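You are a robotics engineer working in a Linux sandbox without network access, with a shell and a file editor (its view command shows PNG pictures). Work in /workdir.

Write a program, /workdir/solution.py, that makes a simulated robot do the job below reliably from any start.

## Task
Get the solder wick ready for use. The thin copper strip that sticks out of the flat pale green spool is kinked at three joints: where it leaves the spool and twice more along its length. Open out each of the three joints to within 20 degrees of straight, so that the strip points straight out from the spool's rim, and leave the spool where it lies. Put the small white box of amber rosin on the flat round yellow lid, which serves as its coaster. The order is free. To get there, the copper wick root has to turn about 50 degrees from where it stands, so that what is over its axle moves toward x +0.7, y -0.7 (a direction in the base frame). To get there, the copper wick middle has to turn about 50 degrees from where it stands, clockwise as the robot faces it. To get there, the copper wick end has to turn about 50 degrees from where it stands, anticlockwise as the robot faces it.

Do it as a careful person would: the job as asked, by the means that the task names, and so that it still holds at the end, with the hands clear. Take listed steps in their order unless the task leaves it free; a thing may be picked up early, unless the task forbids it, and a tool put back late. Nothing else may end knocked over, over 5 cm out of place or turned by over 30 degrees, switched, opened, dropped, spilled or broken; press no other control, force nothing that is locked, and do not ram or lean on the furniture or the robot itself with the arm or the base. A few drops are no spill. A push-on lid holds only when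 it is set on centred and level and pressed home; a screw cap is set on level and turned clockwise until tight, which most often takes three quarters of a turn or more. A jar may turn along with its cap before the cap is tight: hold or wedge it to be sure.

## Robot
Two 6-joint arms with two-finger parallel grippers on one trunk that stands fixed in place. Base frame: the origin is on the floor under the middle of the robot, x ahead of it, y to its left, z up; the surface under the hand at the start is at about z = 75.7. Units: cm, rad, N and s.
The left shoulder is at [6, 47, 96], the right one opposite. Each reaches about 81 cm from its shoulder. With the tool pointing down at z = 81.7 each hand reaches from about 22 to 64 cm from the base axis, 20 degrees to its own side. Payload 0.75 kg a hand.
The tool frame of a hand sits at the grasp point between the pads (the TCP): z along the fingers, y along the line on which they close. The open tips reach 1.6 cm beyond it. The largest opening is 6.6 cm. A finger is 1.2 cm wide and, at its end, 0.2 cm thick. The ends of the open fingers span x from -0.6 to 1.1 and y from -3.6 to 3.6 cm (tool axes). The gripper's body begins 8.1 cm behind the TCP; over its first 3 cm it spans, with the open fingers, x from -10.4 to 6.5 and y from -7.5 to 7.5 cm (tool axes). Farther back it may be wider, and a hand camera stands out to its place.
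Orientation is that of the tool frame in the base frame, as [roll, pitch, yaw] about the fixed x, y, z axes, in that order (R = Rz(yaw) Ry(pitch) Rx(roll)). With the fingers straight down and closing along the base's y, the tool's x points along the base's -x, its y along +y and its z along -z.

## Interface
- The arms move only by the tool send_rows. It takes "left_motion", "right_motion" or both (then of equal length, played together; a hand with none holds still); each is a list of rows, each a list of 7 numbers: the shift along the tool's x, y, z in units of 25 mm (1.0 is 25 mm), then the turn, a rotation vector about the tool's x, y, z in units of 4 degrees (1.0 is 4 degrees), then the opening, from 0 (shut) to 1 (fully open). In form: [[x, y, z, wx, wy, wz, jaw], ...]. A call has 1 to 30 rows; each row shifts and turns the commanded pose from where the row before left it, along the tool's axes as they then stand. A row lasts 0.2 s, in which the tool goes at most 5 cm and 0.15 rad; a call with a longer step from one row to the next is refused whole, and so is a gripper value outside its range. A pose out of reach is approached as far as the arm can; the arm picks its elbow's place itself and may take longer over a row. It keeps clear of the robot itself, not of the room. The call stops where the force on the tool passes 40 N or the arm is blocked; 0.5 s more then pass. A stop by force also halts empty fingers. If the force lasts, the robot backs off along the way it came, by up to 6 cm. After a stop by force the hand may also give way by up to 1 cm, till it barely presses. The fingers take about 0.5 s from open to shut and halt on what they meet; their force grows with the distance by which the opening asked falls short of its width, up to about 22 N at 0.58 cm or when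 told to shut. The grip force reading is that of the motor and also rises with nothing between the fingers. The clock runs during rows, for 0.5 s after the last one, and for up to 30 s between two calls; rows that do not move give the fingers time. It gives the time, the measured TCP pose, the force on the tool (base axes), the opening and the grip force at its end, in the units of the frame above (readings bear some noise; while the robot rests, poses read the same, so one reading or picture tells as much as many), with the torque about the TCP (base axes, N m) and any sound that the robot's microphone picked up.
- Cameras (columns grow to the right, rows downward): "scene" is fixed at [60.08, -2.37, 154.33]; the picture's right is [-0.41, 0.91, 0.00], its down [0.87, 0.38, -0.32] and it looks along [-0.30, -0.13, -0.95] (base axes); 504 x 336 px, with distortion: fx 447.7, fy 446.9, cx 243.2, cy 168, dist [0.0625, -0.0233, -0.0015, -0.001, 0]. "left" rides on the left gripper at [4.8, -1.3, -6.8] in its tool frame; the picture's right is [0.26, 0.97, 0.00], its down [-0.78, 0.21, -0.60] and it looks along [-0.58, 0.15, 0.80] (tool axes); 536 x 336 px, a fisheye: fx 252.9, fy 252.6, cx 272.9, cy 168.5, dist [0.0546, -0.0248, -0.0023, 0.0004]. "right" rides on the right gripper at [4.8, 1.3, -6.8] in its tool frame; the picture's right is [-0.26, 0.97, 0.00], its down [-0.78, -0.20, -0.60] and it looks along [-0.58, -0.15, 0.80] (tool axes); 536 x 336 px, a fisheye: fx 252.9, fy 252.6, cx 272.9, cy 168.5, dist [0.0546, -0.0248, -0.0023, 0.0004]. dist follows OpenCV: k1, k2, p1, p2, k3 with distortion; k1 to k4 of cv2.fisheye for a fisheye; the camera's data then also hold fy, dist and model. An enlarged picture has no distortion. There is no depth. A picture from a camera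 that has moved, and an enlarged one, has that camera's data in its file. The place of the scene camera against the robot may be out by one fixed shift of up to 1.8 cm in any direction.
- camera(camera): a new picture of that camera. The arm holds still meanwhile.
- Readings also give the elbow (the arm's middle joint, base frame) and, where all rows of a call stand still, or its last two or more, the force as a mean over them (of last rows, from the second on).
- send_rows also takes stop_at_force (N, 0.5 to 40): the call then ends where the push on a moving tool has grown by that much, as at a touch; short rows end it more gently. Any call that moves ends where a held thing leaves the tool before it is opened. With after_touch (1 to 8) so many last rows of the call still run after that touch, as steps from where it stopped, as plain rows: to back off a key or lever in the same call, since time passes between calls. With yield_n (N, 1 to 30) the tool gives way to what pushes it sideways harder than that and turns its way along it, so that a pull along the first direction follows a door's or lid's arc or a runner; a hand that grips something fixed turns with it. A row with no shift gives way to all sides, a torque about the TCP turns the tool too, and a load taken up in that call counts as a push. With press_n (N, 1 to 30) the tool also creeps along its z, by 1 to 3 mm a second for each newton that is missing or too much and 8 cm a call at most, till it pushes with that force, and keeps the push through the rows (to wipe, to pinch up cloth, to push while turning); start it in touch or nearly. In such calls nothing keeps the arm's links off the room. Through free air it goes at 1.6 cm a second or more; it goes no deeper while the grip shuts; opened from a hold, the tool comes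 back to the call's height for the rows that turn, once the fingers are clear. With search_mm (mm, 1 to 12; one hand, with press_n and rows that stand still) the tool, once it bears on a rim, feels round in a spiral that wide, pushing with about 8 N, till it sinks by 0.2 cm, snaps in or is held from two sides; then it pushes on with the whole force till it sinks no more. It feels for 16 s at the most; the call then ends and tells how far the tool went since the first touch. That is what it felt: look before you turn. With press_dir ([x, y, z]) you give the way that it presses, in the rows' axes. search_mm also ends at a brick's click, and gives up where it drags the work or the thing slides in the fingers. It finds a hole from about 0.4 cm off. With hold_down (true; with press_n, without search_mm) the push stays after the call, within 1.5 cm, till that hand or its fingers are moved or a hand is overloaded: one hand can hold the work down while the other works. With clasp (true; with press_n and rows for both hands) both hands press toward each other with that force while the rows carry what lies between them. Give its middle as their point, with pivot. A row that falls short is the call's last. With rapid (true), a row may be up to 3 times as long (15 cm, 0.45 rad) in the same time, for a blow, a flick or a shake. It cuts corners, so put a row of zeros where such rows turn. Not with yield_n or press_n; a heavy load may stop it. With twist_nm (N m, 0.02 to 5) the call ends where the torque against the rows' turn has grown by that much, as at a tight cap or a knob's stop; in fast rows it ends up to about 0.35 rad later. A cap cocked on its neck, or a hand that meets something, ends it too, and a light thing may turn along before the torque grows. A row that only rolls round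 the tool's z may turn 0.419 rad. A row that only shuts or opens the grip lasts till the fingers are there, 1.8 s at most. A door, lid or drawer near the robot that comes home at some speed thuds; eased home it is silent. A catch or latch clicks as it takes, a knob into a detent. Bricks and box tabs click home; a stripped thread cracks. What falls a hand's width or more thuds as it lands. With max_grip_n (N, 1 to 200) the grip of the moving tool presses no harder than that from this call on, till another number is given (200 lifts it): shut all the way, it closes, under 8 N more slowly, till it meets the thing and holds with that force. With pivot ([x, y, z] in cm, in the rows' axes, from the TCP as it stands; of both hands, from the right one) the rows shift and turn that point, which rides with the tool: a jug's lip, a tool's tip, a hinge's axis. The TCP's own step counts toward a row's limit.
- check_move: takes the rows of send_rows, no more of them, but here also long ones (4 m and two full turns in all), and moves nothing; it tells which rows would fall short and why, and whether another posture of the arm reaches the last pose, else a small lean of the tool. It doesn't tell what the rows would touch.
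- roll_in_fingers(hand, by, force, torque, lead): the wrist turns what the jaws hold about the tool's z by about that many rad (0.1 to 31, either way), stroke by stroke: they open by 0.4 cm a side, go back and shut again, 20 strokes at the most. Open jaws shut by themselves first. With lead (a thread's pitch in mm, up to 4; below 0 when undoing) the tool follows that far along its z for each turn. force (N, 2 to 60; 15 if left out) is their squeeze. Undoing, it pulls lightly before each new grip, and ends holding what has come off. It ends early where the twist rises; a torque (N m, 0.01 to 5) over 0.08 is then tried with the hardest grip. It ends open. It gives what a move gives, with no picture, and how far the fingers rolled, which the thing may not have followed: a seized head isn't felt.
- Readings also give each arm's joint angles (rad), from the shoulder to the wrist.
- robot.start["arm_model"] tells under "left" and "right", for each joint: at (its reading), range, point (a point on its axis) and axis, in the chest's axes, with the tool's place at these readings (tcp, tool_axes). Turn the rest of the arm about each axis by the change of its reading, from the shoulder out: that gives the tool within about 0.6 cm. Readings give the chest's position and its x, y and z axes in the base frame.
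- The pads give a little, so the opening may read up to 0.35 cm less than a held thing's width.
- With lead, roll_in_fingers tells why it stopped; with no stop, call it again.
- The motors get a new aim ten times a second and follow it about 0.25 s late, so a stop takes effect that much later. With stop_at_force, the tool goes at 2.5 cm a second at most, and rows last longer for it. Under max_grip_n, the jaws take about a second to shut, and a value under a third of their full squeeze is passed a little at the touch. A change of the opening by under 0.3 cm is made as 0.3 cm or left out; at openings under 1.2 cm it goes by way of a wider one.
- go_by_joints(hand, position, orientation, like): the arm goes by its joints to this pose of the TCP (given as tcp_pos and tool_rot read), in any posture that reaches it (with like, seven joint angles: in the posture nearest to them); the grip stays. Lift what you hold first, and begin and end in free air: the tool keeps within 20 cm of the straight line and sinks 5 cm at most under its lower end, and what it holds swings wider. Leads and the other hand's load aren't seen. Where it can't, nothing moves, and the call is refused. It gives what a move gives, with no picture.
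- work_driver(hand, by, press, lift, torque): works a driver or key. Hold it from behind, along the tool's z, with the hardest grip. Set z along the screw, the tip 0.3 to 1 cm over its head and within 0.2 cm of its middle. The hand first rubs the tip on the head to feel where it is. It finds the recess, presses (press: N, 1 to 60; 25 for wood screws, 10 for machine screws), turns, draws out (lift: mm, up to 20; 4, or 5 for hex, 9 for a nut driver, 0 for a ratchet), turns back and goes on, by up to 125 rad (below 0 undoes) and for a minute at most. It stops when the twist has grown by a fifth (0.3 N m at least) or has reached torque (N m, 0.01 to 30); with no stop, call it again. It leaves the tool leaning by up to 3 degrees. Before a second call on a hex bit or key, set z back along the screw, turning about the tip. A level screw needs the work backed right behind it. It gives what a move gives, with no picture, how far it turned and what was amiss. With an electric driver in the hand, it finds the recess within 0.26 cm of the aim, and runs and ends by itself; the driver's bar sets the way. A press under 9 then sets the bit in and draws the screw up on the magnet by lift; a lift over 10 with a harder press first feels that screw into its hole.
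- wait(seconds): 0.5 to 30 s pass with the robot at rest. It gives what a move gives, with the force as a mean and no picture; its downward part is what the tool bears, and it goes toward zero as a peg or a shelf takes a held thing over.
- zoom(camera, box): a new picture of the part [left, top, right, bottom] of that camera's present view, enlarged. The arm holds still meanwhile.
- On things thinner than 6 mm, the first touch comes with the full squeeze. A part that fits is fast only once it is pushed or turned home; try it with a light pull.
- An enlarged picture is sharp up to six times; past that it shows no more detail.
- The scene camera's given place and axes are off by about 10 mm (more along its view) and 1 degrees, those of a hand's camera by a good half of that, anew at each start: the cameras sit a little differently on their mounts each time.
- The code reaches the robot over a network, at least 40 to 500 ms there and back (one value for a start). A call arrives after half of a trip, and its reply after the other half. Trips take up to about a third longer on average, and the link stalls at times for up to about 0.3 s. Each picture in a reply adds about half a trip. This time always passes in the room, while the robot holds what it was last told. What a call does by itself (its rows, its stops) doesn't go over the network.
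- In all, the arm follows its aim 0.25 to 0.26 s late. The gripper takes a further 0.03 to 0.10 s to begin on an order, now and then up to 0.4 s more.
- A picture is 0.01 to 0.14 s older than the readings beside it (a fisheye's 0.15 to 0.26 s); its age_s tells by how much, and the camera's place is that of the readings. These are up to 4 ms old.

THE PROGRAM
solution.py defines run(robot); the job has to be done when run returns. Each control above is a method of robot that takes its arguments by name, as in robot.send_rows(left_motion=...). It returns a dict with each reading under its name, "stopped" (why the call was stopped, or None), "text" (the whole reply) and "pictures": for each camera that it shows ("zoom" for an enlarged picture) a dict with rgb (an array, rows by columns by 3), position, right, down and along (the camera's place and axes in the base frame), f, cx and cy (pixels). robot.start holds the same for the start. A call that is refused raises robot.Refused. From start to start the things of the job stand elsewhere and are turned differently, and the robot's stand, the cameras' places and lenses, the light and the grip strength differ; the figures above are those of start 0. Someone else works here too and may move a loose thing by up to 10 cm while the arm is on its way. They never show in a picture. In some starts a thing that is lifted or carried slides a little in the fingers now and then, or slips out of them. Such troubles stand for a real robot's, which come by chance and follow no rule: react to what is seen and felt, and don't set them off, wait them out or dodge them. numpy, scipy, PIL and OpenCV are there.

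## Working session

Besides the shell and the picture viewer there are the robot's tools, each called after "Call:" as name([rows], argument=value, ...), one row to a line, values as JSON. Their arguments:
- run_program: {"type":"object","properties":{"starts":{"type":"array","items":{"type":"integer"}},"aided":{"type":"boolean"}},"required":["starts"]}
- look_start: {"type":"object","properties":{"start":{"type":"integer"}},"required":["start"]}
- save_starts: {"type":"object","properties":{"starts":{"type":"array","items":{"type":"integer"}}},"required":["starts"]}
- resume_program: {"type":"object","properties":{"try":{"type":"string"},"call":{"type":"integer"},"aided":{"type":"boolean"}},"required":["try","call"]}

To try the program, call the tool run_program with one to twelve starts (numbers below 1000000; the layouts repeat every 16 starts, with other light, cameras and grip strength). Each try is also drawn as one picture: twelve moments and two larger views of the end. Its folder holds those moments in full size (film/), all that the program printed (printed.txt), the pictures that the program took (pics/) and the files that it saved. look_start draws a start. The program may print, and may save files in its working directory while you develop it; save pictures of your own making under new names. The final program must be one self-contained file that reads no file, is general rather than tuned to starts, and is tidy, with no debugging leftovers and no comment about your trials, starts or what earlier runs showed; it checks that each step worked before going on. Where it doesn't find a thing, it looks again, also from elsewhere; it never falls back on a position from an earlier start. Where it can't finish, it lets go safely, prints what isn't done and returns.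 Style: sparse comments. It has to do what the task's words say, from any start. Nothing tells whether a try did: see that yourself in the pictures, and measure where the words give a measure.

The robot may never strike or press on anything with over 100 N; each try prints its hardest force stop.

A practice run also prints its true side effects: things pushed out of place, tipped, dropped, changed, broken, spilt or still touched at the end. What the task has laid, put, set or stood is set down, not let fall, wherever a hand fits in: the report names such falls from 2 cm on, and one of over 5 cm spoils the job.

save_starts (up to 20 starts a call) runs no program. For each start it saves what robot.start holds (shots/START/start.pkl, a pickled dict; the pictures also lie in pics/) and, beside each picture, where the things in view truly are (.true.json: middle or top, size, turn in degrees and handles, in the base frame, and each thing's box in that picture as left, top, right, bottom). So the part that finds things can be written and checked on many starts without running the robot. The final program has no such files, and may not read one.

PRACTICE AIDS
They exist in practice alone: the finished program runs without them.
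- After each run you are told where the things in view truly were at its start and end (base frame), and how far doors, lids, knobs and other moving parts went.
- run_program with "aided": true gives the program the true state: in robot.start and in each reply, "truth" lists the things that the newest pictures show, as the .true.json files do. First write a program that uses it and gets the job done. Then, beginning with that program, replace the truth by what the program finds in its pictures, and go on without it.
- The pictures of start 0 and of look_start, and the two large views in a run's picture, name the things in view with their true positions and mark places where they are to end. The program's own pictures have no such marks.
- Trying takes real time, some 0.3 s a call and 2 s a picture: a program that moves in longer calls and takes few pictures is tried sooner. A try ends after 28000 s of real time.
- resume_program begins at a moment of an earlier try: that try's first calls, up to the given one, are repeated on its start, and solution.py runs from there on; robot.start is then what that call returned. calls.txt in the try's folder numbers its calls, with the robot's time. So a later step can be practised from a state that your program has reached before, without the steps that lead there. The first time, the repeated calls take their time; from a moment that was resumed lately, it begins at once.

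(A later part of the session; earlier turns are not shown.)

```bash
cd /workdir/dev; cat p4.py
```

```text
# ---------------------------------------------------------------- arms
# A pose is [x, y, z, yaw, lean, roll] of the point between the fingertips. With all angles zero
# the fingers point down; a lean takes the wrist and the camera back against the yaw's heading.

TIP, TIP_HALF_WIDTH, FULL_OPENING = 1.6, 0.48, 6.6
GATE_HEIGHT = 9.0
# How far each joint's aim may stray to either side before the joint overcomes its friction.
PLAY = np.array([0.14, 1.2, 0.4, 0.1, 0.22, 0.15])
NEAR_ENOUGH = np.array([0.09, 0.09, 0, 0.4, 0.4, 0.4])


def attitude(poses):
    poses = np.asarray(poses, float)
    angles = (poses[..., 3:] * (1, -1, 1)).reshape(-1, 3)
    axes = Rotation.from_euler("ZYX", angles, degrees=True).as_matrix() * (-1, 1, -1)
    return axes.reshape(poses.shape[:-1] + (3, 3))


def forearm_axes(joints):
    return turn("ZY", (joints[0], 90 - joints[1] + joints[2]))


def moved(poses, shift):
    poses = np.array(poses, float)
    poses[..., :3] += shift
    return poses


def backed(poses, height):
    """The poses drawn up by that much and back the way they lean, which keeps the work in view."""
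    down = attitude(poses)[..., 2]
    return moved(poses, height * (0.7 * down / down[..., 2:] + 0.3 * UP))


def extent(change):
    """Size of a change of pose in cm, a turn counted by how far it swings the wrist."""
    return np.linalg.norm(change[:3]) + 0.35 * np.abs(change[3:]).sum()


def gripper_outline(opening):
    """Points on the gripper's hull, in tool axes from between the fingertips."""
    corners = [(0.5 + 0.29 * up, opening / 2 + 0.15 + 0.42 * up, -up) for up in (0, 1, 2.2, 4, 6.6)]
    corners += [(2.5, y, -up) for y in (3.8, 7.6) for up in (8.8, 12)] + [(3, 3, -18), (3, 3, -22)]
    corners += [(-x, y, z) for x, y, z in corners]
    corners += [(-10.8, 3, -10.4), (-11.6, 3, -13), (-7, 3, -10.4), (-7, 3, -15.8),
                (5.7, 2.8, -8.6), (6.8, 2.8, -8.8), (6.8, 2.8, -11)]
    return np.array(corners + [(x, -y, z) for x, y, z in corners], float)


class Hand:
    """An arm and its camera. Its places are those of the scene camera: its readings less a shift."""

    def __init__(self, robot, side):
        self.robot, self.side = robot, side
        start = robot.start
        model = start["arm_model"][side]
        joints = np.array(model["point"], float)
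        self.shoulder = start["chest position"] + joints[1] @ np.array(start["chest axes"])
        self.upper_arm = np.linalg.norm(joints[3] - joints[1])
        self.forearm = np.linalg.norm(joints[5] - joints[3])
        self.length = np.linalg.norm(model["tcp"] - joints[5]) + TIP
        outward = np.sign(self.shoulder[1])
        self.rest = np.array([12, 19 * outward, 97, -35 * outward, 0, 0], float)
        self.lookout = np.array([30, 7 * outward, 90], float)
        self.shift, self.camera_offset, self.shunned = np.zeros(3), None, []
        self.read(start)
        self.aim, self.opening, self.slack = self.pose.copy(), FULL_OPENING, 0 * PLAY
        self.mounted = View(start["pictures"][side]), self.pose[:3].copy(), self.axes

    def read(self, reply):
        self.axes = Rotation.from_euler("xyz", reply[self.side + "_tool_rot"]).as_matrix()
        self.pose = self.pose_of(reply[self.side + "_tcp_pos"] + TIP * self.axes[:, 2] - self.shift, self.axes)
        self.width = reply[self.side + "_grip_width"]

    def pose_of(self, tips, axes):
        angles = Rotation.from_matrix(axes * (-1, 1, -1)).as_euler("ZYX", degrees=True)
        return self.unwound(np.concatenate([tips, angles * (1, -1, 1)]))

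    def align(self, error):
        """Takes up the difference between where this hand and the scene camera see a thing."""
        self.shift = self.shift + error
        self.pose, self.aim, self.rest, self.lookout, self.shoulder = (
            moved(place, -error) for place in (self.pose, self.aim, self.rest, self.lookout, self.shoulder))

    def unwound(self, poses):
        """The same poses with the yaw counted the way that the wrist can turn to it."""
        poses = np.array(poses, float)
        span = poses[..., :3] - self.length * attitude(poses)[..., 2] - self.shoulder
        azimuth = bearing(span)
        poses[..., 3] = azimuth + wrap(poses[..., 3] - azimuth)
        return poses

    def joints(self, pose):
        """Angles of the shoulder (round and up), the elbow and the wrist (roll, bend and twist)."""
        axes, upper, fore = attitude(pose), self.upper_arm, self.forearm
        span = pose[:3] - self.length * axes[:, 2] - self.shoulder
        elbow = np.arccos(np.clip((span @ span - upper**2 - fore**2) / (2 * upper * fore), -1, 1))
        up = np.arcsin(unit(span)[2]) + np.arctan2(fore * np.sin(elbow), upper + fore * np.cos(elbow))
        arm = [bearing(span), np.degrees(up), np.degrees(elbow)]
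        return np.append(arm, Rotation.from_matrix(forearm_axes(arm).T @ axes).as_euler("ZYZ", degrees=True))

    def pose_at(self, joints):
        upper, fore = turn("ZY", (joints[0], 90 - joints[1])), forearm_axes(joints)
        axes = fore @ turn("ZYZ", joints[3:])
        span = self.upper_arm * upper + self.forearm * fore + self.length * axes
        return self.pose_of(self.shoulder + span[:, 2], axes)

    def posture(self, poses):
        """Points on the arm's hull, and how near the arm comes to its limits or to a shunned posture."""
        axes = attitude(poses)
        wrist = poses[..., :3] - self.length * axes[..., 2]
        out = unit(wrist - self.shoulder)
        span = np.linalg.norm(wrist - self.shoulder, axis=-1)
        spare = self.upper_arm + self.forearm - span
        along = np.minimum((self.upper_arm**2 + span**2 - self.forearm**2) / (2 * span),
                           self.upper_arm - 0.01)[..., None]
        elbow = (self.shoulder + along * out
                 + np.sqrt(self.upper_arm**2 - along**2) * unit(UP - out * out[..., 2:]))
        forearm = unit(wrist - elbow)
        bend = angle_between(forearm, axes[..., 2])
        twist = angle_between(unit(np.cross(forearm, axes[..., 2])), axes[..., 1])
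        strain = (0.2 * excess(5.5, spare)**2 + 0.5 * excess(3, spare)**2 + (excess(twist, 120) / 30)**2
                  + (excess(25, bend) / 5)**2 + (excess(bend, 110) / 5)**2)
        for place in self.shunned:
            strain += 0.3 * excess(6, np.linalg.norm(wrist - self.shoulder - place, axis=-1))**2
        hinge = unit(np.cross(UP, out))
        corner = elbow + 5.5 * np.cross(unit(elbow - self.shoulder), hinge)
        hull = [(point, 7) for point in (corner, (corner + elbow) / 2, elbow, elbow + 5 * forearm)]
        hull += [(elbow + part * (wrist - elbow), 2.5) for part in (0.33, 0.5, 0.67, 0.83, 1)]
        hull += [(elbow + part * (self.shoulder - elbow), 2.7) for part in (0.13, 0.26, 0.4, 0.55)]
        hull = [point + side * half * hinge for point, half in hull for side in (-1, 0, 1)]
        return np.stack(hull, -2), strain + 100 * ((spare < 1) | (twist > 166))

    def gate(self, poses):
        """Where the hand passes between travel and its work at that pose."""
        inward = unit((self.shoulder - poses[..., :3]) * (1, 1, 0))
        behind = unit(attitude(poses)[..., 0] * (1, 1, 0))
        return moved(backed(poses, BENCH + GATE_HEIGHT - poses[..., 2:3]), inward + 1.5 * behind)

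    def move(self, *poses, opening=None, pace=2.8, rest=0):
        """Goes through the poses, by so many cm a row, and then stands still for some rows."""
        self.opening = self.opening if opening is None else opening
        path = [self.aim]
        for pose in poses:
            path += list(np.linspace(path[-1], pose, int(extent(pose - path[-1]) / pace) + 2)[1:])
        path = np.array(path + path[-1:] * rest)
        axes = attitude(path)
        shifts = np.einsum("nij,ni->nj", axes[:-1], np.diff(path[:, :3] - TIP * axes[..., 2], axis=0))
        turns = Rotation.from_matrix(axes[:-1].transpose(0, 2, 1) @ axes[1:]).as_rotvec(degrees=True)
        jaw = np.full(len(turns), self.opening / FULL_OPENING)
        rows = np.column_stack([shifts / 2.5, turns / 4, jaw]).tolist()
        for change in np.diff([self.joints(pose) for pose in path], axis=0):
            self.slack = np.clip(self.slack + wrap(change), -PLAY, PLAY)
        for first in range(0, len(rows), 30):
            reply = self.robot.send_rows(**{self.side + "_motion": rows[first:first + 30]})
            self.read(reply)
            self.aim = path[min(first + 30, len(rows))]
            if reply["stopped"] or np.linalg.norm(self.aim[:3] - self.pose[:3]) > 5.5:
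                self.aim, self.slack = self.pose.copy(), 0 * PLAY
                if "left the tool" not in str(reply["stopped"]):
                    self.shun()
                raise Trouble(f"the {self.side} hand fell short: {reply['stopped'] or 'out of reach'}")

    def shun(self):
        """Makes later plans keep away from the arm's present posture."""
        self.shunned.append(self.pose[:3] - self.length * self.axes[:, 2] - self.shoulder)

    def step_to(self, pose):
        """Takes up the play of the joints that turn back, then turns each by what it still lacks."""
        pose = pose - np.clip(pose - self.pose, -NEAR_ENOUGH, NEAR_ENOUGH)
        lack = wrap(self.joints(pose) - self.joints(self.pose))
        lack[np.abs(lack) < 0.06] = 0
        taut = self.joints(self.aim) + np.where(lack == 0, 0, np.sign(lack) * PLAY - self.slack)
        self.move(self.pose_at(taut), self.pose_at(taut + lack), pace=1.8)

    def glide(self, pose, step=0.7, within=0.6):
        """Goes to the pose along a straight line, in steps that each make up for the last one's error."""
        for point in np.linspace(self.pose, pose, int(extent(pose - self.pose) / step) + 2)[1:]:
            self.step_to(point)
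        for _ in range(3):
            if np.linalg.norm(pose[:3] - self.pose[:3]) > within:
                self.step_to(pose)

    def touch_down(self, pose):
        """Sinks toward the pose, and on below it, till something bears the hand; then lets up."""
        start, step = self.pose, 0.25
        free_aim, lost = self.aim, 0.0
        while self.pose[2] > pose[2] - 2.5:
            height = self.pose[2]
            part = np.clip((start[2] - height + step) / max(start[2] - pose[2], 0.1), 0, 1)
            point = start + part * (pose - start)
            point[2] = height - step
            self.step_to(point)
            lost += self.pose[2] - point[2]
            if height - self.pose[2] > 0.6 * step:
                free_aim, lost = self.aim, 0.0
            elif lost > np.interp(self.pose[2] - pose[2], (0, 0.8), (0.65, 2.2)):
                self.move(free_aim)
                return
        raise Trouble(f"the {self.side} hand met nothing where it went down")

    def rise(self, height):
        self.glide(moved(self.pose, height * UP), step=0.8)

    def park(self):
        if self.pose[2] < BENCH + GATE_HEIGHT - 2.5:
            self.rise(1.5)
            self.move(moved(self.gate(self.aim), 1.5 * UP), pace=2)
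        if extent(self.aim - self.rest) > 0.1:
            self.move(self.rest)

    def face(self, point):
        """Turns the camera from the lookout so that it sees the point between the open fingers."""
        way = point - self.lookout
        lean = np.degrees(np.arctan2(np.hypot(*way[:2]), -way[2])) - 30
        pose = self.unwound([*self.lookout, bearing(way), lean, 0])
        self.move(pose, opening=FULL_OPENING, rest=2)

    def look(self, centre, radius, load=None):
        """An enlarged picture of what lies within the radius of that point."""
        first, tips, axes = self.mounted
        box = first.frame(tips + axes @ self.axes.T @ (centre - self.pose[:3]), radius)
        return self.view(self.robot.zoom(camera=self.side, box=box)["pictures"]["zoom"], load)

    def view(self, picture, load=None):
        offset = np.zeros(3) if self.camera_offset is None else self.camera_offset
        view = View(picture, self.axes @ offset - self.shift, self.pose[:3])
        inner = self.width / 2 - 0.08
        finger = [(x * (0.55 + 0.27 * up), y, 0.05 - up) for up in (0, 5.5) for x in (-1, 1)
                  for y in (inner, inner + 0.26 + 0.36 * up)]
        for part in (finger, np.multiply(finger, (1, -1, 1)), *([] if load is None else [load])):
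            view.hide(self.pose[:3] + part @ self.axes.T)
        return view

    def find_own_tips(self, backdrop):
        """Measures where the camera truly sits, from the dark fingertips against the bench."""
        xs, ys = np.arange(-3, 3.6, 0.02), np.arange(-6.6, 6.6, 0.02)
        plane = np.stack(np.broadcast_arrays(xs[:, None], ys, 0.0), -1)
        brightest, found = 0.0, np.full(3, np.inf)
        for aside in ((-3, 0, 0), (-1, 4, 0), (-2, -4, 0), (3, 1, 0), (-5, 7, 0), (-5, -7, 0)):
            self.face(backdrop + aside)
            view = self.look(self.pose[:3], 6.4)
            colour = sample(view.colour, view.pixels(self.pose[:3] + plane @ self.axes.T))
            brightest = np.maximum(brightest, colour.max(-1))
            camera = (view.at - self.pose[:3]) @ self.axes
            before, found = found, camera_offset(brightest, xs, ys, camera, self.width)
            if np.linalg.norm(found - before) < 0.08:
                self.camera_offset = found
                return
        raise Trouble(f"the {self.side} camera does not show the fingertips clearly")


def camera_offset(light, xs, ys, camera, opening):
    """How far the camera is off its given place, from a picture redrawn in the fingertips' plane."""
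    dark = cv2.morphologyEx((light < 0.55).astype(np.uint8), cv2.MORPH_OPEN, np.ones((3, 3)))
    _, labels = cv2.connectedComponents(dark)
    fronts, insides = [], []
    for side in (-1, 1):
        roots = labels[:, side * ys > 4.5]
        if not roots.any():
            return np.full(3, np.nan)
        rows, columns = np.nonzero(labels == np.bincount(roots[roots > 0]).argmax())
        x, y = xs[rows], side * ys[columns]
        inside = y[x > x.max() - 1.2].min()
        fronts.append(x[y < inside + 0.3].max())
        insides.append(side * inside)
    scale = (insides[1] - insides[0]) / opening
    if not 0.75 < scale < 1.3 or abs(fronts[1] - fronts[0]) > 0.3:
        return np.full(3, np.nan)
    seen = np.array([np.mean(fronts) - TIP_HALF_WIDTH * scale, np.mean(insides), 0])
    return -camera - (seen - camera) / scale
```

```bash
cd /workdir/dev; cat p5.py p6.py
```

```text
# ---------------------------------------------------------------- plans

PEAK, VALLEY, END = 1.45, 3.05, 4.3
GRIP_HEIGHT, GRIP_DEPTH = 1.45, 0.7
CARRY_HEIGHT = 2.9
RELAY_COST, HOPELESS = 5.0, 45.0


class Room:
    """Distance maps and heights of all that stands on the bench."""

    def __init__(self, chart, cabinet, mat, things):
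        self.chart, self.things, self.solids = chart, things, {}
        self.microscope = [(mat + a, mat + b, radius) for a, b, radius in MICROSCOPE]
        beside_mat = chart.points[..., 1] - mat[1]
        self.solids["mat"] = ((beside_mat - 1.0).astype(np.float32), MAT_HEIGHT, 0.0)
        self.solids["clutter"] = ((beside_mat + 3.0).astype(np.float32), CLUTTER_HEIGHT, 0.0)
        if cabinet.any():
            outside, inside = (cv2.distanceTransform(mask.astype(np.uint8), cv2.DIST_L2, 5)
                               for mask in (~cabinet, cabinet))
            self.solids["cabinet"] = ((outside - inside) * chart.cell, CABINET_HEIGHT, 0.5)
        spool, box = things["spool"], things["box"]
        strip = Thing(spool.place(STRIP_ROOT + (STRIP_LENGTHS.sum() / 2, 0, 0)), spool.yaw)
        self.add("spool", spool, (0, 0), SPOOL_RADIUS, SPOOL_HEIGHT)
        self.add("strip", strip, (STRIP_LENGTHS.sum() / 2, 0), 0.1, strip_joints(spool.kinks)[:, 2].max())
        self.add("lid", things["lid"], (0, 0), LID_RADIUS, LID_HEIGHT)
        self.add("box", box, BOX_SIZE[:2] / 2, 0, box.at[2] - BENCH + BOX_SIZE[2])

    def add(self, name, thing, half, radius, height):
        out = np.abs(((self.chart.points - thing.at) @ turn("z", thing.yaw))[..., :2]) - half
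        field = np.linalg.norm(np.maximum(out, 0), axis=-1) + np.minimum(out.max(-1), 0) - radius
        self.solids[name] = (field.astype(np.float32), height, 0.0)

    def gap(self, name, points):
        field, height, doubt = self.solids[name]
        beside, over = self.chart.read(field, points), points[..., 2] - BENCH - height
        return np.where((beside > 0) & (over > 0), np.hypot(beside, over), np.maximum(beside, over)) - doubt

    def microscope_gap(self, points):
        gaps = []
        for a, b, radius in self.microscope:
            part = np.clip((points - a) @ (b - a) / np.sum((b - a)**2), 0, 1)[..., None]
            gaps.append(np.linalg.norm(points - a - part * (b - a), axis=-1) - radius)
        return np.min(gaps, axis=0)

    def cost(self, hand, poses, outline, touching=()):
        """How badly each pose strains the arm or crowds what stands about."""
        arm, cost = hand.posture(poses)
        points = poses[..., None, :3] + outline @ np.swapaxes(attitude(poses), -1, -2)
        margin = 0.5 + 0.13 * np.linalg.norm(outline, axis=-1)
        high = outline[:, 2] < -3
        cost = cost + 4 * excess(margin[high], points[..., high, 2] - BENCH).max(-1)**2
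        for name in self.solids.keys() - set(touching):
            cost = cost + excess(margin, self.gap(name, points)).max(-1)**2
        gap = self.microscope_gap(np.concatenate([arm, points[..., high, :]], -2)).min(-1)
        return cost + 0.5 * excess(4, gap)**2 + 6 * excess(2, gap)**2

    def cost_of_visit(self, hand, poses, outline, touching):
        """The worst cost on the way from the hand's rest down to each pose."""
        gates = hand.gate(poses)
        way = [gates + part * (hand.rest - gates) for part in (0.3, 0.15, 0)] + [backed(poses, 3), poses]
        return self.cost(hand, np.stack(way), outline, touching).max(0)


def posed(hand, points, angles):
    return hand.unwound(np.concatenate(np.broadcast_arrays(points, angles), -1))


def plan_press(room, hands):
    """Cost, hand and angles for pressing on the strip with the edge of the shut tips across it."""
    spool = room.things["spool"]
    spots = spool.place(along_strip((0, 0, 0), (PEAK, END)))
    choices = grid((-90, 90), (-24, -12, 0, 12, 24), range(0, 26, 5), range(-30, 31, 6))
    side, askew, lean, roll = choices.T
    angles = np.column_stack([spool.yaw + side + askew, lean, roll])
    options = []
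    for hand in hands:
        poses = posed(hand, spots[:, None], angles)
        cost = room.cost_of_visit(hand, poses, gripper_outline(0), ["strip"])
        cost = cost.max(0) + (askew / 25)**2 + ((lean - 6) / 12)**2 + (roll / 25)**2
        options.append((cost.min(), hand, poses[0, cost.argmin(), 3:] - (spool.yaw, 0, 0)))
    return min(options, key=lambda option: option[0])


class Grip:
    """A way to hold the box: the hand's turn against it and its lean. Shut askew, the fingers square it."""

    def __init__(self, hand, across, askew, lean):
        self.hand, self.across, self.askew, self.lean = hand, across, askew, lean
        self.width = BOX_SIZE[1] if across % 180 == 0 else BOX_SIZE[0]
        self.opening = min(self.width + 3.2 + abs(askew) / 20, FULL_OPENING)
        self.cost = ((self.width > BOX_SIZE[1]) + (lean / (40 if lean > 0 else 20))**2
                     + (excess(lean, 33) / 7)**2 + abs(askew) * self.width / 60 + (askew / 35)**4)

    def pose(self, at, yaw):
        """The hand's pose where the box stands there with that heading."""
        angles = np.stack(np.broadcast_arrays(yaw + self.across + self.askew, self.lean, 0.0), -1)
        pose = posed(self.hand, at + GRIP_HEIGHT * UP, angles)
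        return moved(pose, GRIP_DEPTH * attitude(pose)[..., 2])

    def load(self):
        """Points on the hull of the held box, in tool axes, with room for it to slide."""
        pose = self.pose(np.zeros(3), -self.askew)
        corners = grid((-0.55, 0, 0.55), (-0.6, 0.6), (-0.1, 1)) * BOX_SIZE
        return (corners - pose[:3]) @ attitude(pose)

    def cost_at(self, room, at, yaw, touching):
        outline = np.vstack([gripper_outline(self.opening), self.load()])
        return room.cost_of_visit(self.hand, self.pose(at, yaw), outline, touching)

    def route(self, room, start, at, tried=4):
        """Cost and poses of the best way to carry the box from the hand's pose to that spot."""
        yaws = np.arange(0.0, 360, 7.5)
        ends = self.pose(at, yaws)
        costs = self.cost_at(room, at, yaws, ["box", "lid"]) + ((ends[:, 3] - start[3]) / 120)**2
        level = self.pose((BENCH + CARRY_HEIGHT) * UP, 0.0)[2]
        outline, options = np.vstack([gripper_outline(self.width), self.load()]), []
        for k in np.argsort(costs)[:tried]:
            for back, higher in ((0, 0), (4, 0), (8, 0), (0, 2), (6, 2)):
                way = np.array([start, moved((start + ends[k]) / 2, (-back, 0, 0)), ends[k]])
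                way[:, 2] = level + higher
                poses = np.linspace(way[:2], way[1:], 5)
                cost = room.cost(self.hand, poses, outline, ["box"]).max()
                options.append((costs[k] + 0.5 * cost + 0.05 * back + 0.5 * higher, way))
        return min(options, key=lambda option: option[0])


def relay_spot(room, hands):
    """A free place among the things that both arms reach with ease."""
    corners = np.array([thing.at for thing in room.things.values()])
    low, high = corners.min(0) - (3, 1, 0), corners.max(0) + (0, 1, 0)
    spots = grid(np.arange(low[0], high[0]), np.arange(low[1], high[1]), [BENCH])
    free = np.min([room.gap(name, spots) for name in room.solids], axis=0)
    far = np.max([np.linalg.norm(spots - hand.shoulder, axis=1) for hand in hands], axis=0)
    return spots[np.argmin(far + 3 * excess(5.5, free)**2)]


def plan_box(room, hands):
    """Cost, hand, grip and target of the box's next move: to the lid, or within the other arm's reach."""
    box, lid = room.things["box"], room.things["lid"]
    grips = [Grip(hand, across, askew, lean) for hand in hands for across in (0, 90, 180, 270)
             for askew in (range(-16, 17, 8) if across % 180 else range(-40, 41, 10))
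             for lean in range(-12, 46, 3)]
    picks = [grip.cost + grip.cost_at(room, box.at, box.yaw, ["box"]) for grip in grips]
    targets = [(0, lid.at + LID_HEIGHT * UP)]
    relay = relay_spot(room, hands)
    if apart(relay, box.at) > 5:
        targets.append((RELAY_COST, relay))
    best = (HOPELESS, None, None, None)
    for extra, target in targets:
        for k in np.argsort(picks):
            if picks[k] + extra >= best[0]:
                break
            grip = grips[k]
            cost = picks[k] + extra + grip.route(room, grip.pose(box.at, box.yaw), target, 1)[0]
            if cost < best[0]:
                best = (cost, grip.hand, grip, target)
    return best


# ---------------------------------------------------------------- job

ROUNDS = 16
MOVED = 3.0
CROWDED = 8.0
CENTRED, ON_LID = 1.1, 2.0
STRAIGHT, FLAT_KINKS = 20.0, np.array([-4.0, 2.0, 0.0])


class Job:
    def __init__(self, robot):
        self.robot = robot
        self.hands = [Hand(robot, side) for side in ("left", "right")]
        self.things, self.fixtures, self.room = {}, None, None
        self.straight_at, self.missed_at = None, None
        self.placings = 0

    def undone(self):
        left = []
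        if self.straight_at is None:
            left.append("straighten the strip")
        if self.box_error() > ON_LID:
            left.append("put the box on the lid")
        return left

    def box_error(self):
        return apart(self.things["box"].at, self.things["lid"].at) if self.things else np.inf

    def work(self):
        """Takes stock and does one step; True once nothing is left to do."""
        self.survey()
        box_done = self.box_error() < (CENTRED if self.placings < 2 else ON_LID)
        if self.straight_at is None:
            cost, hand, angles = self.choose(plan_press)
            if cost < CROWDED or box_done or plan_box(self.room, self.hands)[0] > cost + CROWDED:
                self.straighten(hand, angles)
                return False
        elif box_done:
            return True
        self.move_box(*self.choose(plan_box)[1:])
        return False

    def clear(self):
        """Takes both hands away, the lower one first."""
        for hand in sorted(self.hands, key=lambda hand: hand.pose[2]):
            if hand.opening == 0 and hand.width > 1:
                hand.touch_down(np.array([*hand.pose[:2], BENCH + GRIP_HEIGHT, *hand.pose[3:]]))
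                hand.move(opening=min(hand.width + 2, FULL_OPENING), rest=3)
            hand.park()

    # ------------------------------------------------------------ looking

    def survey(self):
        self.clear()
        scene = View(self.robot.camera(camera="scene")["pictures"]["scene"])

        def look(centre, radius):
            return View(self.robot.zoom(camera="scene", box=scene.frame(centre, radius))["pictures"]["zoom"])

        before, found, spots = self.things, {}, spot_things(scene)
        for name in MODELS:
            for spot in (spots[name], before[name].at if name in before else None):
                if spot is not None and found.get(name) is None:
                    found[name] = self.examine(look, name, spot, found)
            found[name] = found.get(name) or self.look_round(name, found)
        self.things = found
        if self.fixtures is None:
            chart = Chart(scene, (47, 0, BENCH), (37, 50), 0.25)
            self.fixtures = chart, find_cabinet(chart, found), find_mat(chart, found)
        spool = found["spool"]
        if self.straight_at is not None and apart(self.straight_at, spool.place(strip_joints((0, 0, 0))[3])) > 2.5:
            self.straight_at = None
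        # From above, the kinks cannot be told; a strip not known to lie flat is given its full height.
        spool.kinks = np.array([50, -50, 50]) if self.straight_at is None else FLAT_KINKS
        self.room = Room(*self.fixtures, found)

    @staticmethod
    def examine(look, name, spot, found):
        """Measures a thing of which only the rough place is known."""
        raised = name == "box" and apart(spot, found["lid"].at) < LID_RADIUS + 0.7
        thing = sight(look, name, Thing([*spot[:2], BENCH + LID_HEIGHT * raised]), 1.2, ANY_YAW)
        if thing is None or thing.clarity < 0.4:
            return None
        raised = name == "box" and apart(thing.at, found["lid"].at) < LID_RADIUS
        thing.at[2] = BENCH + LID_HEIGHT * raised
        return thing

    def look_round(self, name, found):
        """Seeks with the hands' cameras what the scene camera does not show."""
        for hand in self.hands:
            if hand.camera_offset is None:
                self.calibrate(hand, found.get("spool"))
            for point in grid((45, 58), np.sign(hand.lookout[1]) * np.array([0, 12]), [BENCH]):
                hand.face(point)
                picture = self.robot.camera(camera=hand.side)["pictures"][hand.side]
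                spot = spot_things(hand.view(picture))[name]
                thing = None if spot is None else self.examine(hand.look, name, spot, found)
                if thing is not None:
                    hand.park()
                    return thing
            hand.park()
        raise Trouble(f"no camera shows the {name}")

    @staticmethod
    def calibrate(hand, spool):
        hand.find_own_tips(spool.at if spool else np.array([45, 0, BENCH]))
        seen = spool and sight(hand.look, "spool", spool, 1.8, 5)
        if seen and apart(seen.at, spool.at) < 1.5 * MOVED:
            hand.align(seen.at - spool.at)

    def choose(self, planner):
        """The planner's choice, made with the chosen hand's camera calibrated."""
        while True:
            plan = planner(self.room, self.hands)
            cost, hand = plan[:2]
            if cost >= HOPELESS:
                raise Trouble("neither hand can get there safely")
            if hand.camera_offset is not None:
                return plan
            self.calibrate(hand, self.things["spool"])
            hand.park()

    def meet(self, hand, name, pose, opening):
        """Brings the hand to its gate and aligns it on the thing, unless that was moved meanwhile."""
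        known = self.things[name]
        hand.move(hand.gate(pose), opening=opening, rest=2)
        # Where the scene camera finds a missed thing unmoved, it is the hand's readings that are off.
        leeway = 2 if self.missed_at is not None and apart(self.missed_at, known.at) < 1 else 1
        seen = sight(hand.look, name, known, 1.1 * leeway, 6)
        if seen is None or apart(seen.at, known.at) > MOVED * leeway:
            self.missed_at = known.at
            raise Trouble(f"the {name} is no longer where it was")
        hand.align(seen.at - known.at)
        return Thing(known.at, seen.yaw if seen.clarity > 0.8 else known.yaw, known.kinks)

    @staticmethod
    def follow(hand, name, known, doubt):
        hand.move(rest=1)
        seen = sight(hand.look, name, known, doubt, 4)
        if seen is None:
            raise Trouble(f"the {hand.side} camera lost the {name}")
        return seen

    # ------------------------------------------------------------ strip

    def straighten(self, hand, angles):
        """Presses the strip down on the bench, joint by joint, till it is seen to be straight."""
        def pose_on(spool, kinks, mark):
            return posed(hand, spool.place(along_strip(kinks, mark)), angles + (spool.yaw, 0, 0))

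        def inspect(spool):
            views = []
            for mark, ahead, height in ((2.8, 0.7, 5.0), (3.8, 1.6, 6.5), (1.6, 0.0, 7.5)):
                pose = pose_on(spool, (0, 0, 0), mark)
                hand.glide(moved(backed(pose, height), ahead * heading(pose[3])), step=3, within=1.0)
                views.append(self.follow(hand, "spool", spool, 0.7))
                if views[-1].clarity > 0.86:
                    break
            spool = max(views, key=lambda seen: seen.clarity)
            if spool.clarity < 0.55:
                raise Trouble("the strip does not show clearly")
            return spool

        spool = self.things["spool"]
        spool = inspect(self.meet(hand, "spool", pose_on(spool, (0, 0, 0), VALLEY), 0))
        for _ in range(6):
            if np.abs(spool.kinks - FLAT_KINKS).max() < 12:
                break
            # Tips that came down on a steep slope would squeeze the strip away, and the spool with it.
            peak, valley, end = strip_joints(spool.kinks)[1:, 2]
            mark = VALLEY if valley > 0.6 else PEAK if 4 * peak > end else END
            start, end = pose_on(spool, spool.kinks, mark), pose_on(spool, (0, 0, 0), mark)
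            hand.glide(moved(start, 1.5 * UP), step=1.5)
            hand.glide(moved(start, 0.5 * UP), within=0.3)
            hand.touch_down(end)
            hand.rise(1.5)
            spool = inspect(spool)
        if np.abs(spool.kinks).max() > STRAIGHT - 3:
            raise Trouble(f"the strip is still kinked by {np.abs(spool.kinks).max():.0f} degrees")
        self.straight_at = spool.place(strip_joints((0, 0, 0))[3])

    # ------------------------------------------------------------ box

    def move_box(self, hand, grip, target):
        box = self.things["box"]
        box = self.meet(hand, "box", grip.pose(box.at, box.yaw), grip.opening)
        for height in (4.5, 2.8):
            hand.glide(backed(grip.pose(box.at, box.yaw), height), step=2.5)
            box = self.follow(hand, "box", box, 0.5)
        pick = grip.pose(box.at, box.yaw)
        hand.glide(pick, within=0.3)
        hand.move(opening=0, rest=4)
        if abs(hand.width - grip.width) > 0.45:
            hand.shun()
            hand.move(opening=grip.opening, rest=3)
            raise Trouble("the fingers did not close on the box")

        way = grip.route(self.room, pick, target)[1]
        hand.rise(way[0, 2] - hand.pose[2])
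        self.carry(hand, grip, way[1:])
        end = grip.pose(target, way[2, 3] - grip.across - grip.askew)
        hand.move(rest=1)
        held = Thing(target + hand.pose[:3] - end[:3], hand.pose[3] - grip.across)
        slid = (sight(hand.look, "box", held, 0.7, 6) or held).at - held.at
        end = moved(end, slid * (-1, -1, 0))
        if target[2] > BENCH:
            load = grip.load() + slid @ hand.axes
            lid = sight(lambda *area: hand.look(*area, load), "lid", self.things["lid"], 1.4, 0)
            if lid is None:
                self.carry(hand, grip, way[1::-1])
                self.set_down(hand, grip, pick)
                raise Trouble("the lid is no longer where it was")
            end = moved(end, lid.at - self.things["lid"].at)
            self.placings += 1
        self.set_down(hand, grip, end)
        self.things["box"] = Thing(target)

    @staticmethod
    def carry(hand, grip, way):
        for pose in way:
            hand.glide(pose, step=2.5)
            if hand.width < grip.width - 0.6:
                raise Trouble("the box slipped out of the fingers")

    def set_down(self, hand, grip, pose):
        self.carry(hand, grip, [np.array([*pose[:2], max(hand.pose[2], pose[2] + 1), *pose[3:]])])
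        hand.touch_down(pose)
        hand.move(opening=grip.opening, rest=3)
        hand.rise(1.5)
        hand.glide(backed(pose, 3.5), step=1.5, within=1.0)


def run(robot):
    job = Job(robot)
    for _ in range(ROUNDS):
        try:
            if job.work():
                print("The strip is straight and the box stands on the lid.")
                return
        except (Trouble, robot.Refused) as trouble:
            print(f"Looking again: {trouble}")
    try:
        job.survey()
    except (Trouble, robot.Refused) as trouble:
        print(f"No last look: {trouble}")
    print("Not done:", ", ".join(job.undone()) or "nothing")
```

```bash
cd /workdir/dev; cat st.py; cat t21.py; cat d2.py; cat t20.py; ls ../runs/024_start144 ../runs/024_start144/film | head -60; grep -n . ../runs/024_start144/trace.txt | sed -n 1,400p | cut -c1-200 | tail -70
```

```text
import sys,pickle,glob,numpy as np
np.set_printoptions(precision=2, suppress=True, linewidth=160, sign=' ', floatmode='fixed')
S=pickle.load(open(f'/workdir/runs/{sys.argv[1]}/steps.pkl','rb'))
for rng in sys.argv[2:]:
    a,b=map(int,rng.split('-')); p0=None
    for n,side,p,aim,F,w,spare,*more in S:
        if a<=n<=b:
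            if p0 is None: p0=p; print(side,p,'spare %.1f'%spare)
            print(n,(p-p0)[:3],'err',(p-more[1])[:3] if more and more[1] is not None else '-','lagz %.1f'%(p-aim)[2],'F',F.round(0).astype(int).tolist())
from t7 import *
def show(run,idx,cols=4,sz=330):
    L=pickle.load(open(f'/workdir/runs/{run}/log.pkl','rb')); ims=[]
    for i in idx:
        d=L[i]; v=View(d['pic']); v.at=d['at']; v.pivot=d['pivot']; v.hidden=np.unpackbits(d['hidden'])[:v.hidden.size].reshape(v.hidden.shape)
        g=Thing(**d['guess']); st={}
        old=Match.thing
        def thing(self,state,*a): st['s']=state; st['m']=self; return old(self,state,*a)
        Match.thing=thing
        r=MODELS[d['name']][0](v,g,d['doubt'],d['yaw_doubt']); Match.thing=old
        im=v.rgb[:,:,::-1].copy(); im[v.hidden>0]=im[v.hidden>0]//2+np.uint8([60,0,0])
        E={'lid':np.vstack([circle(LID_RADIUS,.05),circle(LID_RADIUS-.05,.87)]),'spool':np.vstack([circle(r,.8) for r in LABEL_RADII]),
           'box':np.array([[a,b] for a in grid((-2.4,2.4),(-1,1),(0,2.2)) for b in grid((-2.4,2.4),(-1,1),(0,2.2)) if (a!=b).sum()==1])}[d['name']]
        m=Match(v,v.colour,g)
        for s,c in ((np.array([*g.at,g.yaw,0,0]),(0,200,0)),(st.get('s'),(255,0,255))):
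            if s is None: continue
            for a,b in m.pixels(s[None],E[None])[0].reshape(-1,2,2): cv2.line(im,tuple((a*16).astype(int)),tuple((b*16).astype(int)),c,1,cv2.LINE_AA,4)
        print(i,d['n'],d['name'],'cam',v.at,'piv',v.pivot,'state',None if 's' not in st else st['s'][:6]-[*g.at,g.yaw,0,0],'res',None if r is None else r.at-g.at)
        ims.append((im,f"{i} {d['n']}"))
    tile(ims,cols,sz)
if __name__=='__main__': show(sys.argv[1],eval(sys.argv[2]))


# dev: logging only
import pickle
np.set_printoptions(precision=2, suppress=True, linewidth=160)
LOG, TRUTH, LINES, STEPS = [], {}, [], []
NAMES = {'spool': 'solder wick spool', 'lid': 'flux tub lid', 'box': 'rosin box'}


class Spy:
    def __init__(self, robot):
        self.r, self.start, self.Refused, self.n, self.clock, self.force = robot, robot.start, robot.Refused, 0, 0, None
    def __getattr__(self, n):
        f = getattr(self.r, n)
        def g(**k):
            r = f(**k); self.n += 1; self.clock = r.get('clock', self.clock)
            tr = r.get('truth') or []
            if isinstance(tr, dict): tr = tr.get('things', tr)
            for t in tr: TRUTH[t['name']] = t
            if n == 'send_rows':
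                self.q = r[list(k)[0].split('_')[0] + '_joint angles']
                self.force = r[list(k)[0].split('_')[0] + '_contact_force']
                if r['stopped']: note('STOP', r['stopped'])
            if r.get('pictures'): self.last = list(r['pictures'].values())[0]
            return r
        return g


def note(*a):
    LINES.append(f'{SPY.n:3d} ' + ' '.join(f'{x:.2f}' if isinstance(x, (float, np.floating)) else str(x) for x in a))


_sight = sight
def sight(look, name, guess, doubt, yaw_doubt):
    views = []
    def spy(*a):
        views.append(look(*a)); return views[0]
    r = _sight(spy, name, guess, doubt, yaw_doubt); v = views[0]
    LOG.append(dict(n=SPY.n, name=name, pic=SPY.last, at=v.at, pivot=v.pivot, hidden=np.packbits(v.hidden), guess=dict(guess.__dict__), doubt=doubt, yaw_doubt=yaw_doubt, result=r and dict(r.__dict__)))
    tk = [TRUTH.get('copper wick ' + n, {}).get('now') for n in ('root', 'middle', 'end')] if TRUTH and name == 'spool' and v.pivot is not None else ''
    if r is None: note('sight', len(LOG) - 1, name, 'scene' if v.pivot is None else 'hand', 'NONE')
    else: note('sight', len(LOG) - 1, name, *(['scene', r.at, round(r.yaw)] if v.pivot is None else ['hand', r.at - guess.at, round(wrap(r.yaw - guess.yaw))]), *([r.clarity, r.kinks.round(0), tk] if name == 'spool' and v.pivot is not None else []))
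    return r


def traced(cls, name, say):
    f = getattr(cls, name)
    def g(self, *a, **k):
        r = f(self, *a, **k); note(name, *say(self, a, r)); return r
    setattr(cls, name, g)

traced(Hand, 'touch_down', lambda h, a, r: [h.pose[:3] - a[0][:3], 'lag', h.pose[2] - h.aim[2], 'F', SPY.force, 'w', h.width])
traced(Hand, 'align', lambda h, a, r: [h.side, a[0], h.shift])
traced(Job, 'choose', lambda j, a, r: [r[0], r[1].side, *([r[2]] if len(r) == 3 else [r[2].width, r[2].across, r[2].askew, r[2].lean, r[3]])])
_move = Hand.move
def move(self, *p, **k):
    _move(self, *p, **k)
    STEPS.append((SPY.n, self.side, self.pose + [*self.shift, 0, 0, 0], self.aim + [*self.shift, 0, 0, 0], np.array(SPY.force), self.width, self.upper_arm + self.forearm - np.linalg.norm(self.pose[:3] - self.length * self.axes[:, 2] - self.shoulder), np.degrees(SPY.q), getattr(self, 'point', None)))
    self.point = None
    if k.get('rest') == 4: note('grasp', self.width, self.pose[:3] - self.goal[:3])
Hand.move = move
_glide = Hand.glide
def glide(self, pose, **k):
    self.goal = pose; _glide(self, pose, **k)
    if k.get('within') == 0.3: note('glide', self.pose[:3] - pose[:3])
Hand.glide = glide
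_step = Hand.step_to
def step_to(self, pose):
    self.point = pose + [*self.shift, 0, 0, 0]; _step(self, pose)
Hand.step_to = step_to
_print = print
def print(*a):
    note('>>', *a); _print(f'[{SPY.n}]', *a)
_run = run
def run(robot):
    global SPY
    SPY = Spy(robot); del LOG[:], LINES[:], STEPS[:]
    try:
        _run(SPY)
    finally:
        top = max(STEPS, key=lambda s: np.linalg.norm(s[4])); note('max force', top[0], top[4], 'spare', top[6]); pickle.dump(STEPS, open('steps.pkl', 'wb'))
        pickle.dump(LOG, open('log.pkl', 'wb')); open('trace.txt', 'w').write('\n'.join(LINES) + '\n')
from t7 import *
from PIL import Image
RUN={int(d.split('start')[-1])%16:d for d in sorted(glob.glob('/workdir/runs/01[67]*_start*')+glob.glob('/workdir/runs/020_start*'))}
def real_room(s):
    d=RUN[s%16]; f=sorted(glob.glob(d+'/pics/*_scene.json'))[1]; pic=json.load(open(f)); pic['rgb']=np.array(Image.open(f[:-4]+'png'))[...,:3]
    T=truth(s); v=View(pic); B=lambda n:np.array([*T[N[n]]['centre'][:2],75])
    L=pickle.load(open(d+'/log.pkl','rb')); v.at-=(L[1]['result']['at']-B('lid'))*(1,1,0)
    th={'spool':Thing(B('spool'),-45,(-8,6,2)),'lid':Thing(B('lid')),'box':Thing(B('box'),T[N['box']]['yaw'])}
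    ch=Chart(v,(47,0,75),(37,50),0.25)
    class R: start=start(s%16)
    return (ch,find_cabinet(ch,th),find_mat(ch,th)),th,[Hand(R,h) for h in ('left','right')]
def describe(fx,th,hands):
    out=[]; th=dict(th); tot=0
    for k in range(3):
        room=Room(*fx,th); c,h,g,tg=plan_box(room,hands); b=th['box']; tot=max(tot,c)
        if g is None: out.append('HOPELESS'); break
        p=g.pose(b.at,b.yaw); rc,way=g.route(room,p,tg)
        sp=h.upper_arm+h.forearm-np.linalg.norm(p[:3]-h.length*attitude(p)[:,2]-h.shoulder)
        out.append('%.1f %s w%.0f lean %d yaw %.0f>%.0f skew %d mic %.1f cab %.1f sp %.1f'%(c,h.side[0],g.width,g.lean,p[3],way[2,3],g.askew,room.microscope_gap(h.posture(p)[0]).min(),room.gap('cabinet',p[:3]+gripper_outline(g.opening)@attitude(p).T).min(),sp))
        if tg[2]>75.5: break
        th['box']=Thing(tg,way[2,3]-g.across)
    return tot,' | '.join(out)
if __name__=='__main__':
  rng=np.random.default_rng(1)
  for s in eval(sys.argv[1]):
    fx,th,hands=real_room(s); room=Room(*fx,th); b0=th['box']
    print(s,'as is',*describe(fx,th,hands)[1:],'cab front %.1f'%(fx[0].points[fx[1]][:,0].min()-th['lid'].at[0]), 'mat',(fx[2]-th['spool'].at)[:2]); n=0; cs=[]
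    for a in np.arange(0,360,30):
      for r in (7,10):
        b=Thing(b0.at+r*heading(a+15*(r==10)),b0.yaw); P=b.place(grid((-2.4,0,2.4),(-1,1),[0.1]))
        if min(room.gap(k,P).min() for k in ('spool','strip','lid','cabinet'))<0.5 or room.gap('mat',P).min()<-1: continue
        c,txt=describe(fx,{**th,'box':b},hands); cs.append(c)
        if c>float(sys.argv[2]): print('    ',b.at[:2].round(0),round(b.yaw),txt)
    print('   costs',np.sort(cs).round(0).astype(int),flush=True)
../runs/024_start144:
calls.txt
film
film.png
log.pkl
pics
printed.txt
solution.py
steps.pkl
trace.txt

../runs/024_start144/film:
00_0s.png
01_25s.png
02_50s.png
03_67s.png
04_90s.png
05_114s.png
06_143s.png
07_178s.png
08_222s.png
09_248s.png
10_310s.png
11_348s.png
1:  4 sight 0 spool scene [ 42.83 -10.3   75.  ] -45
2:  5 sight 1 lid scene [54.96  0.31 75.  ] 0
3:  6 sight 2 box scene [ 60.1  -17.34  75.  ] 27
4: 11 sight 3 spool hand [-1.37 -1.59  0.32] -3 0.91 [ 50. -55.  57.] 
5: 11 align right [-1.37 -1.59  0.32] [-1.37 -1.59  0.32]
6: 12 choose 0.01 right [90.  5.  0.]
7: 14 sight 4 spool hand [0.98 0.97 0.15] -4 0.32 [ 53. -76.  47.] 
8: 14 align right [0.98 0.97 0.15] [-0.4  -0.63  0.47]
9: 19 sight 5 spool hand [-0.11  0.24 -0.06] -4 0.91 [ 51. -53.  55.] 
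10: 24 glide [ 0.04 -0.08 -0.04]
11: 37 touch_down [ 0.13  0.1  -0.47] lag 0.53 F [1.2, 1.5, 4.6] w 0.00
12: 43 sight 6 spool hand [-0.36 -0.19  0.01] 0 0.93 [ 23. -58.  37.] 
13: 48 glide [ 0.03 -0.13 -0.08]
14: 58 touch_down [ 0.13  0.14 -0.48] lag 0.57 F [-1.2, -1.4, 6.9] w 0.00
15: 64 sight 7 spool hand [ 0.23 -0.   -0.03] 3 0.95 [20.  5. 33.] 
16: 69 glide [-0.05  0.12  0.08]
17: 83 touch_down [ 0.19  0.19 -0.45] lag 0.32 F [-11.5, -8.6, 3.9] w 0.00
18: 89 sight 8 spool hand [ 0.1   0.07 -0.02] 1 0.94 [-10.  10.  33.] 
19: 94 glide [-0.19 -0.05 -0.14]
20:103 touch_down [ 0.29  0.19 -0.45] lag 0.61 F [13.0, 11.4, 6.4] w 0.00
21:109 sight 9 spool hand [0.06 0.   0.03] -2 0.95 [-10.   9.   0.] 
22:115 sight 10 spool scene [ 42.82 -10.41  75.  ] -44
23:116 sight 11 lid scene [54.96  0.32 75.  ] 0
24:117 sight 12 box scene [ 60.11 -17.32  75.  ] 27
25:117 choose 1.81 right 2.00 0 -20 33 [54.96  0.32 75.9 ]
26:119 sight 13 box hand [-0.15 -1.16 -0.45] -4
27:119 align right [-0.15 -1.16 -0.45] [-0.55 -1.79  0.02]
28:125 sight 14 box hand NONE
29:125 >> Looking again: the right camera lost the box
30:131 sight 15 spool scene [ 42.83 -10.41  75.  ] -44
31:132 sight 16 lid scene [54.97  0.3  75.  ] 0
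32:133 sight 17 box scene [ 67.08 -14.58  75.  ] 28
33:133 choose 6.55 right 2.00 0 0 36 [54.97  0.3  75.9 ]
34:135 sight 18 box hand [0.54 0.67 0.79] -4
35:135 align right [0.54 0.67 0.79] [-0.01 -1.12  0.81]
36:141 sight 19 box hand [ 0.09  0.07 -0.53] 0
37:145 sight 20 box hand [-0.38 -0.2  -0.14] -1
38:152 STOP stopped in row 2 (right hand): the force on the tool passed its limit at 40 N (the readings are from after the stop); the commanded pose is now the measured one
39:152 >> Looking again: the right hand fell short: stopped in row 2 (right hand): the force on the tool passed its limit at 40 N (the readings are from after the stop); the commanded pose is now the 
40:158 sight 21 spool scene [ 42.83 -10.41  75.  ] -44
41:159 sight 22 lid scene [54.96  0.32 75.  ] 0
42:160 sight 23 box scene [ 67.08 -14.59  75.  ] 28
43:160 choose 13.76 right 2.00 0 10 30 [54.96  0.32 75.9 ]
44:161 STOP stopped in row 24 (right hand): the arm was blocked (upper arm on something outside); the commanded pose is now the measured one
45:161 >> Looking again: the right hand fell short: stopped in row 24 (right hand): the arm was blocked (upper arm on something outside); the commanded pose is now the measured one
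46:164 sight 24 spool scene [ 42.83 -10.41  75.  ] -44
47:165 sight 25 lid scene [54.96  0.31 75.  ] 0
48:166 sight 26 box scene [ 67.08 -14.58  75.  ] 28
49:166 choose 14.91 right 2.00 0 0 42 [54.96  0.31 75.9 ]
50:168 sight 27 box hand [ 0.38 -0.29 -0.15] -3
51:168 align right [ 0.38 -0.29 -0.15] [ 0.37 -1.41  0.66]
52:174 sight 28 box hand [-0.52  0.14 -0.5 ] 0
53:178 sight 29 box hand [-0.09 -0.19  0.15] 0
54:183 glide [-0.04 -0.27 -0.07]
55:184 grasp 1.99 [ 0.   -0.24 -0.06]
56:203 sight 30 box hand NONE
57:204 sight 31 lid hand [-0.91 -0.18 -0.46] 0
58:219 touch_down [ 0.13 -0.17  0.  ] lag -0.70 F [13.6, 16.0, -10.1] w 1.97
59:231 sight 32 spool scene [ 42.82 -10.41  75.  ] -44
60:232 sight 33 lid scene [55.01 -0.05 75.  ] 0
61:233 sight 34 box scene [54.66  0.23 75.9 ] 27
62:233 >> The strip is straight and the box stands on the lid.
63:233 max force 151 [-28.9 -18.7  14.4] spare 4.49
```

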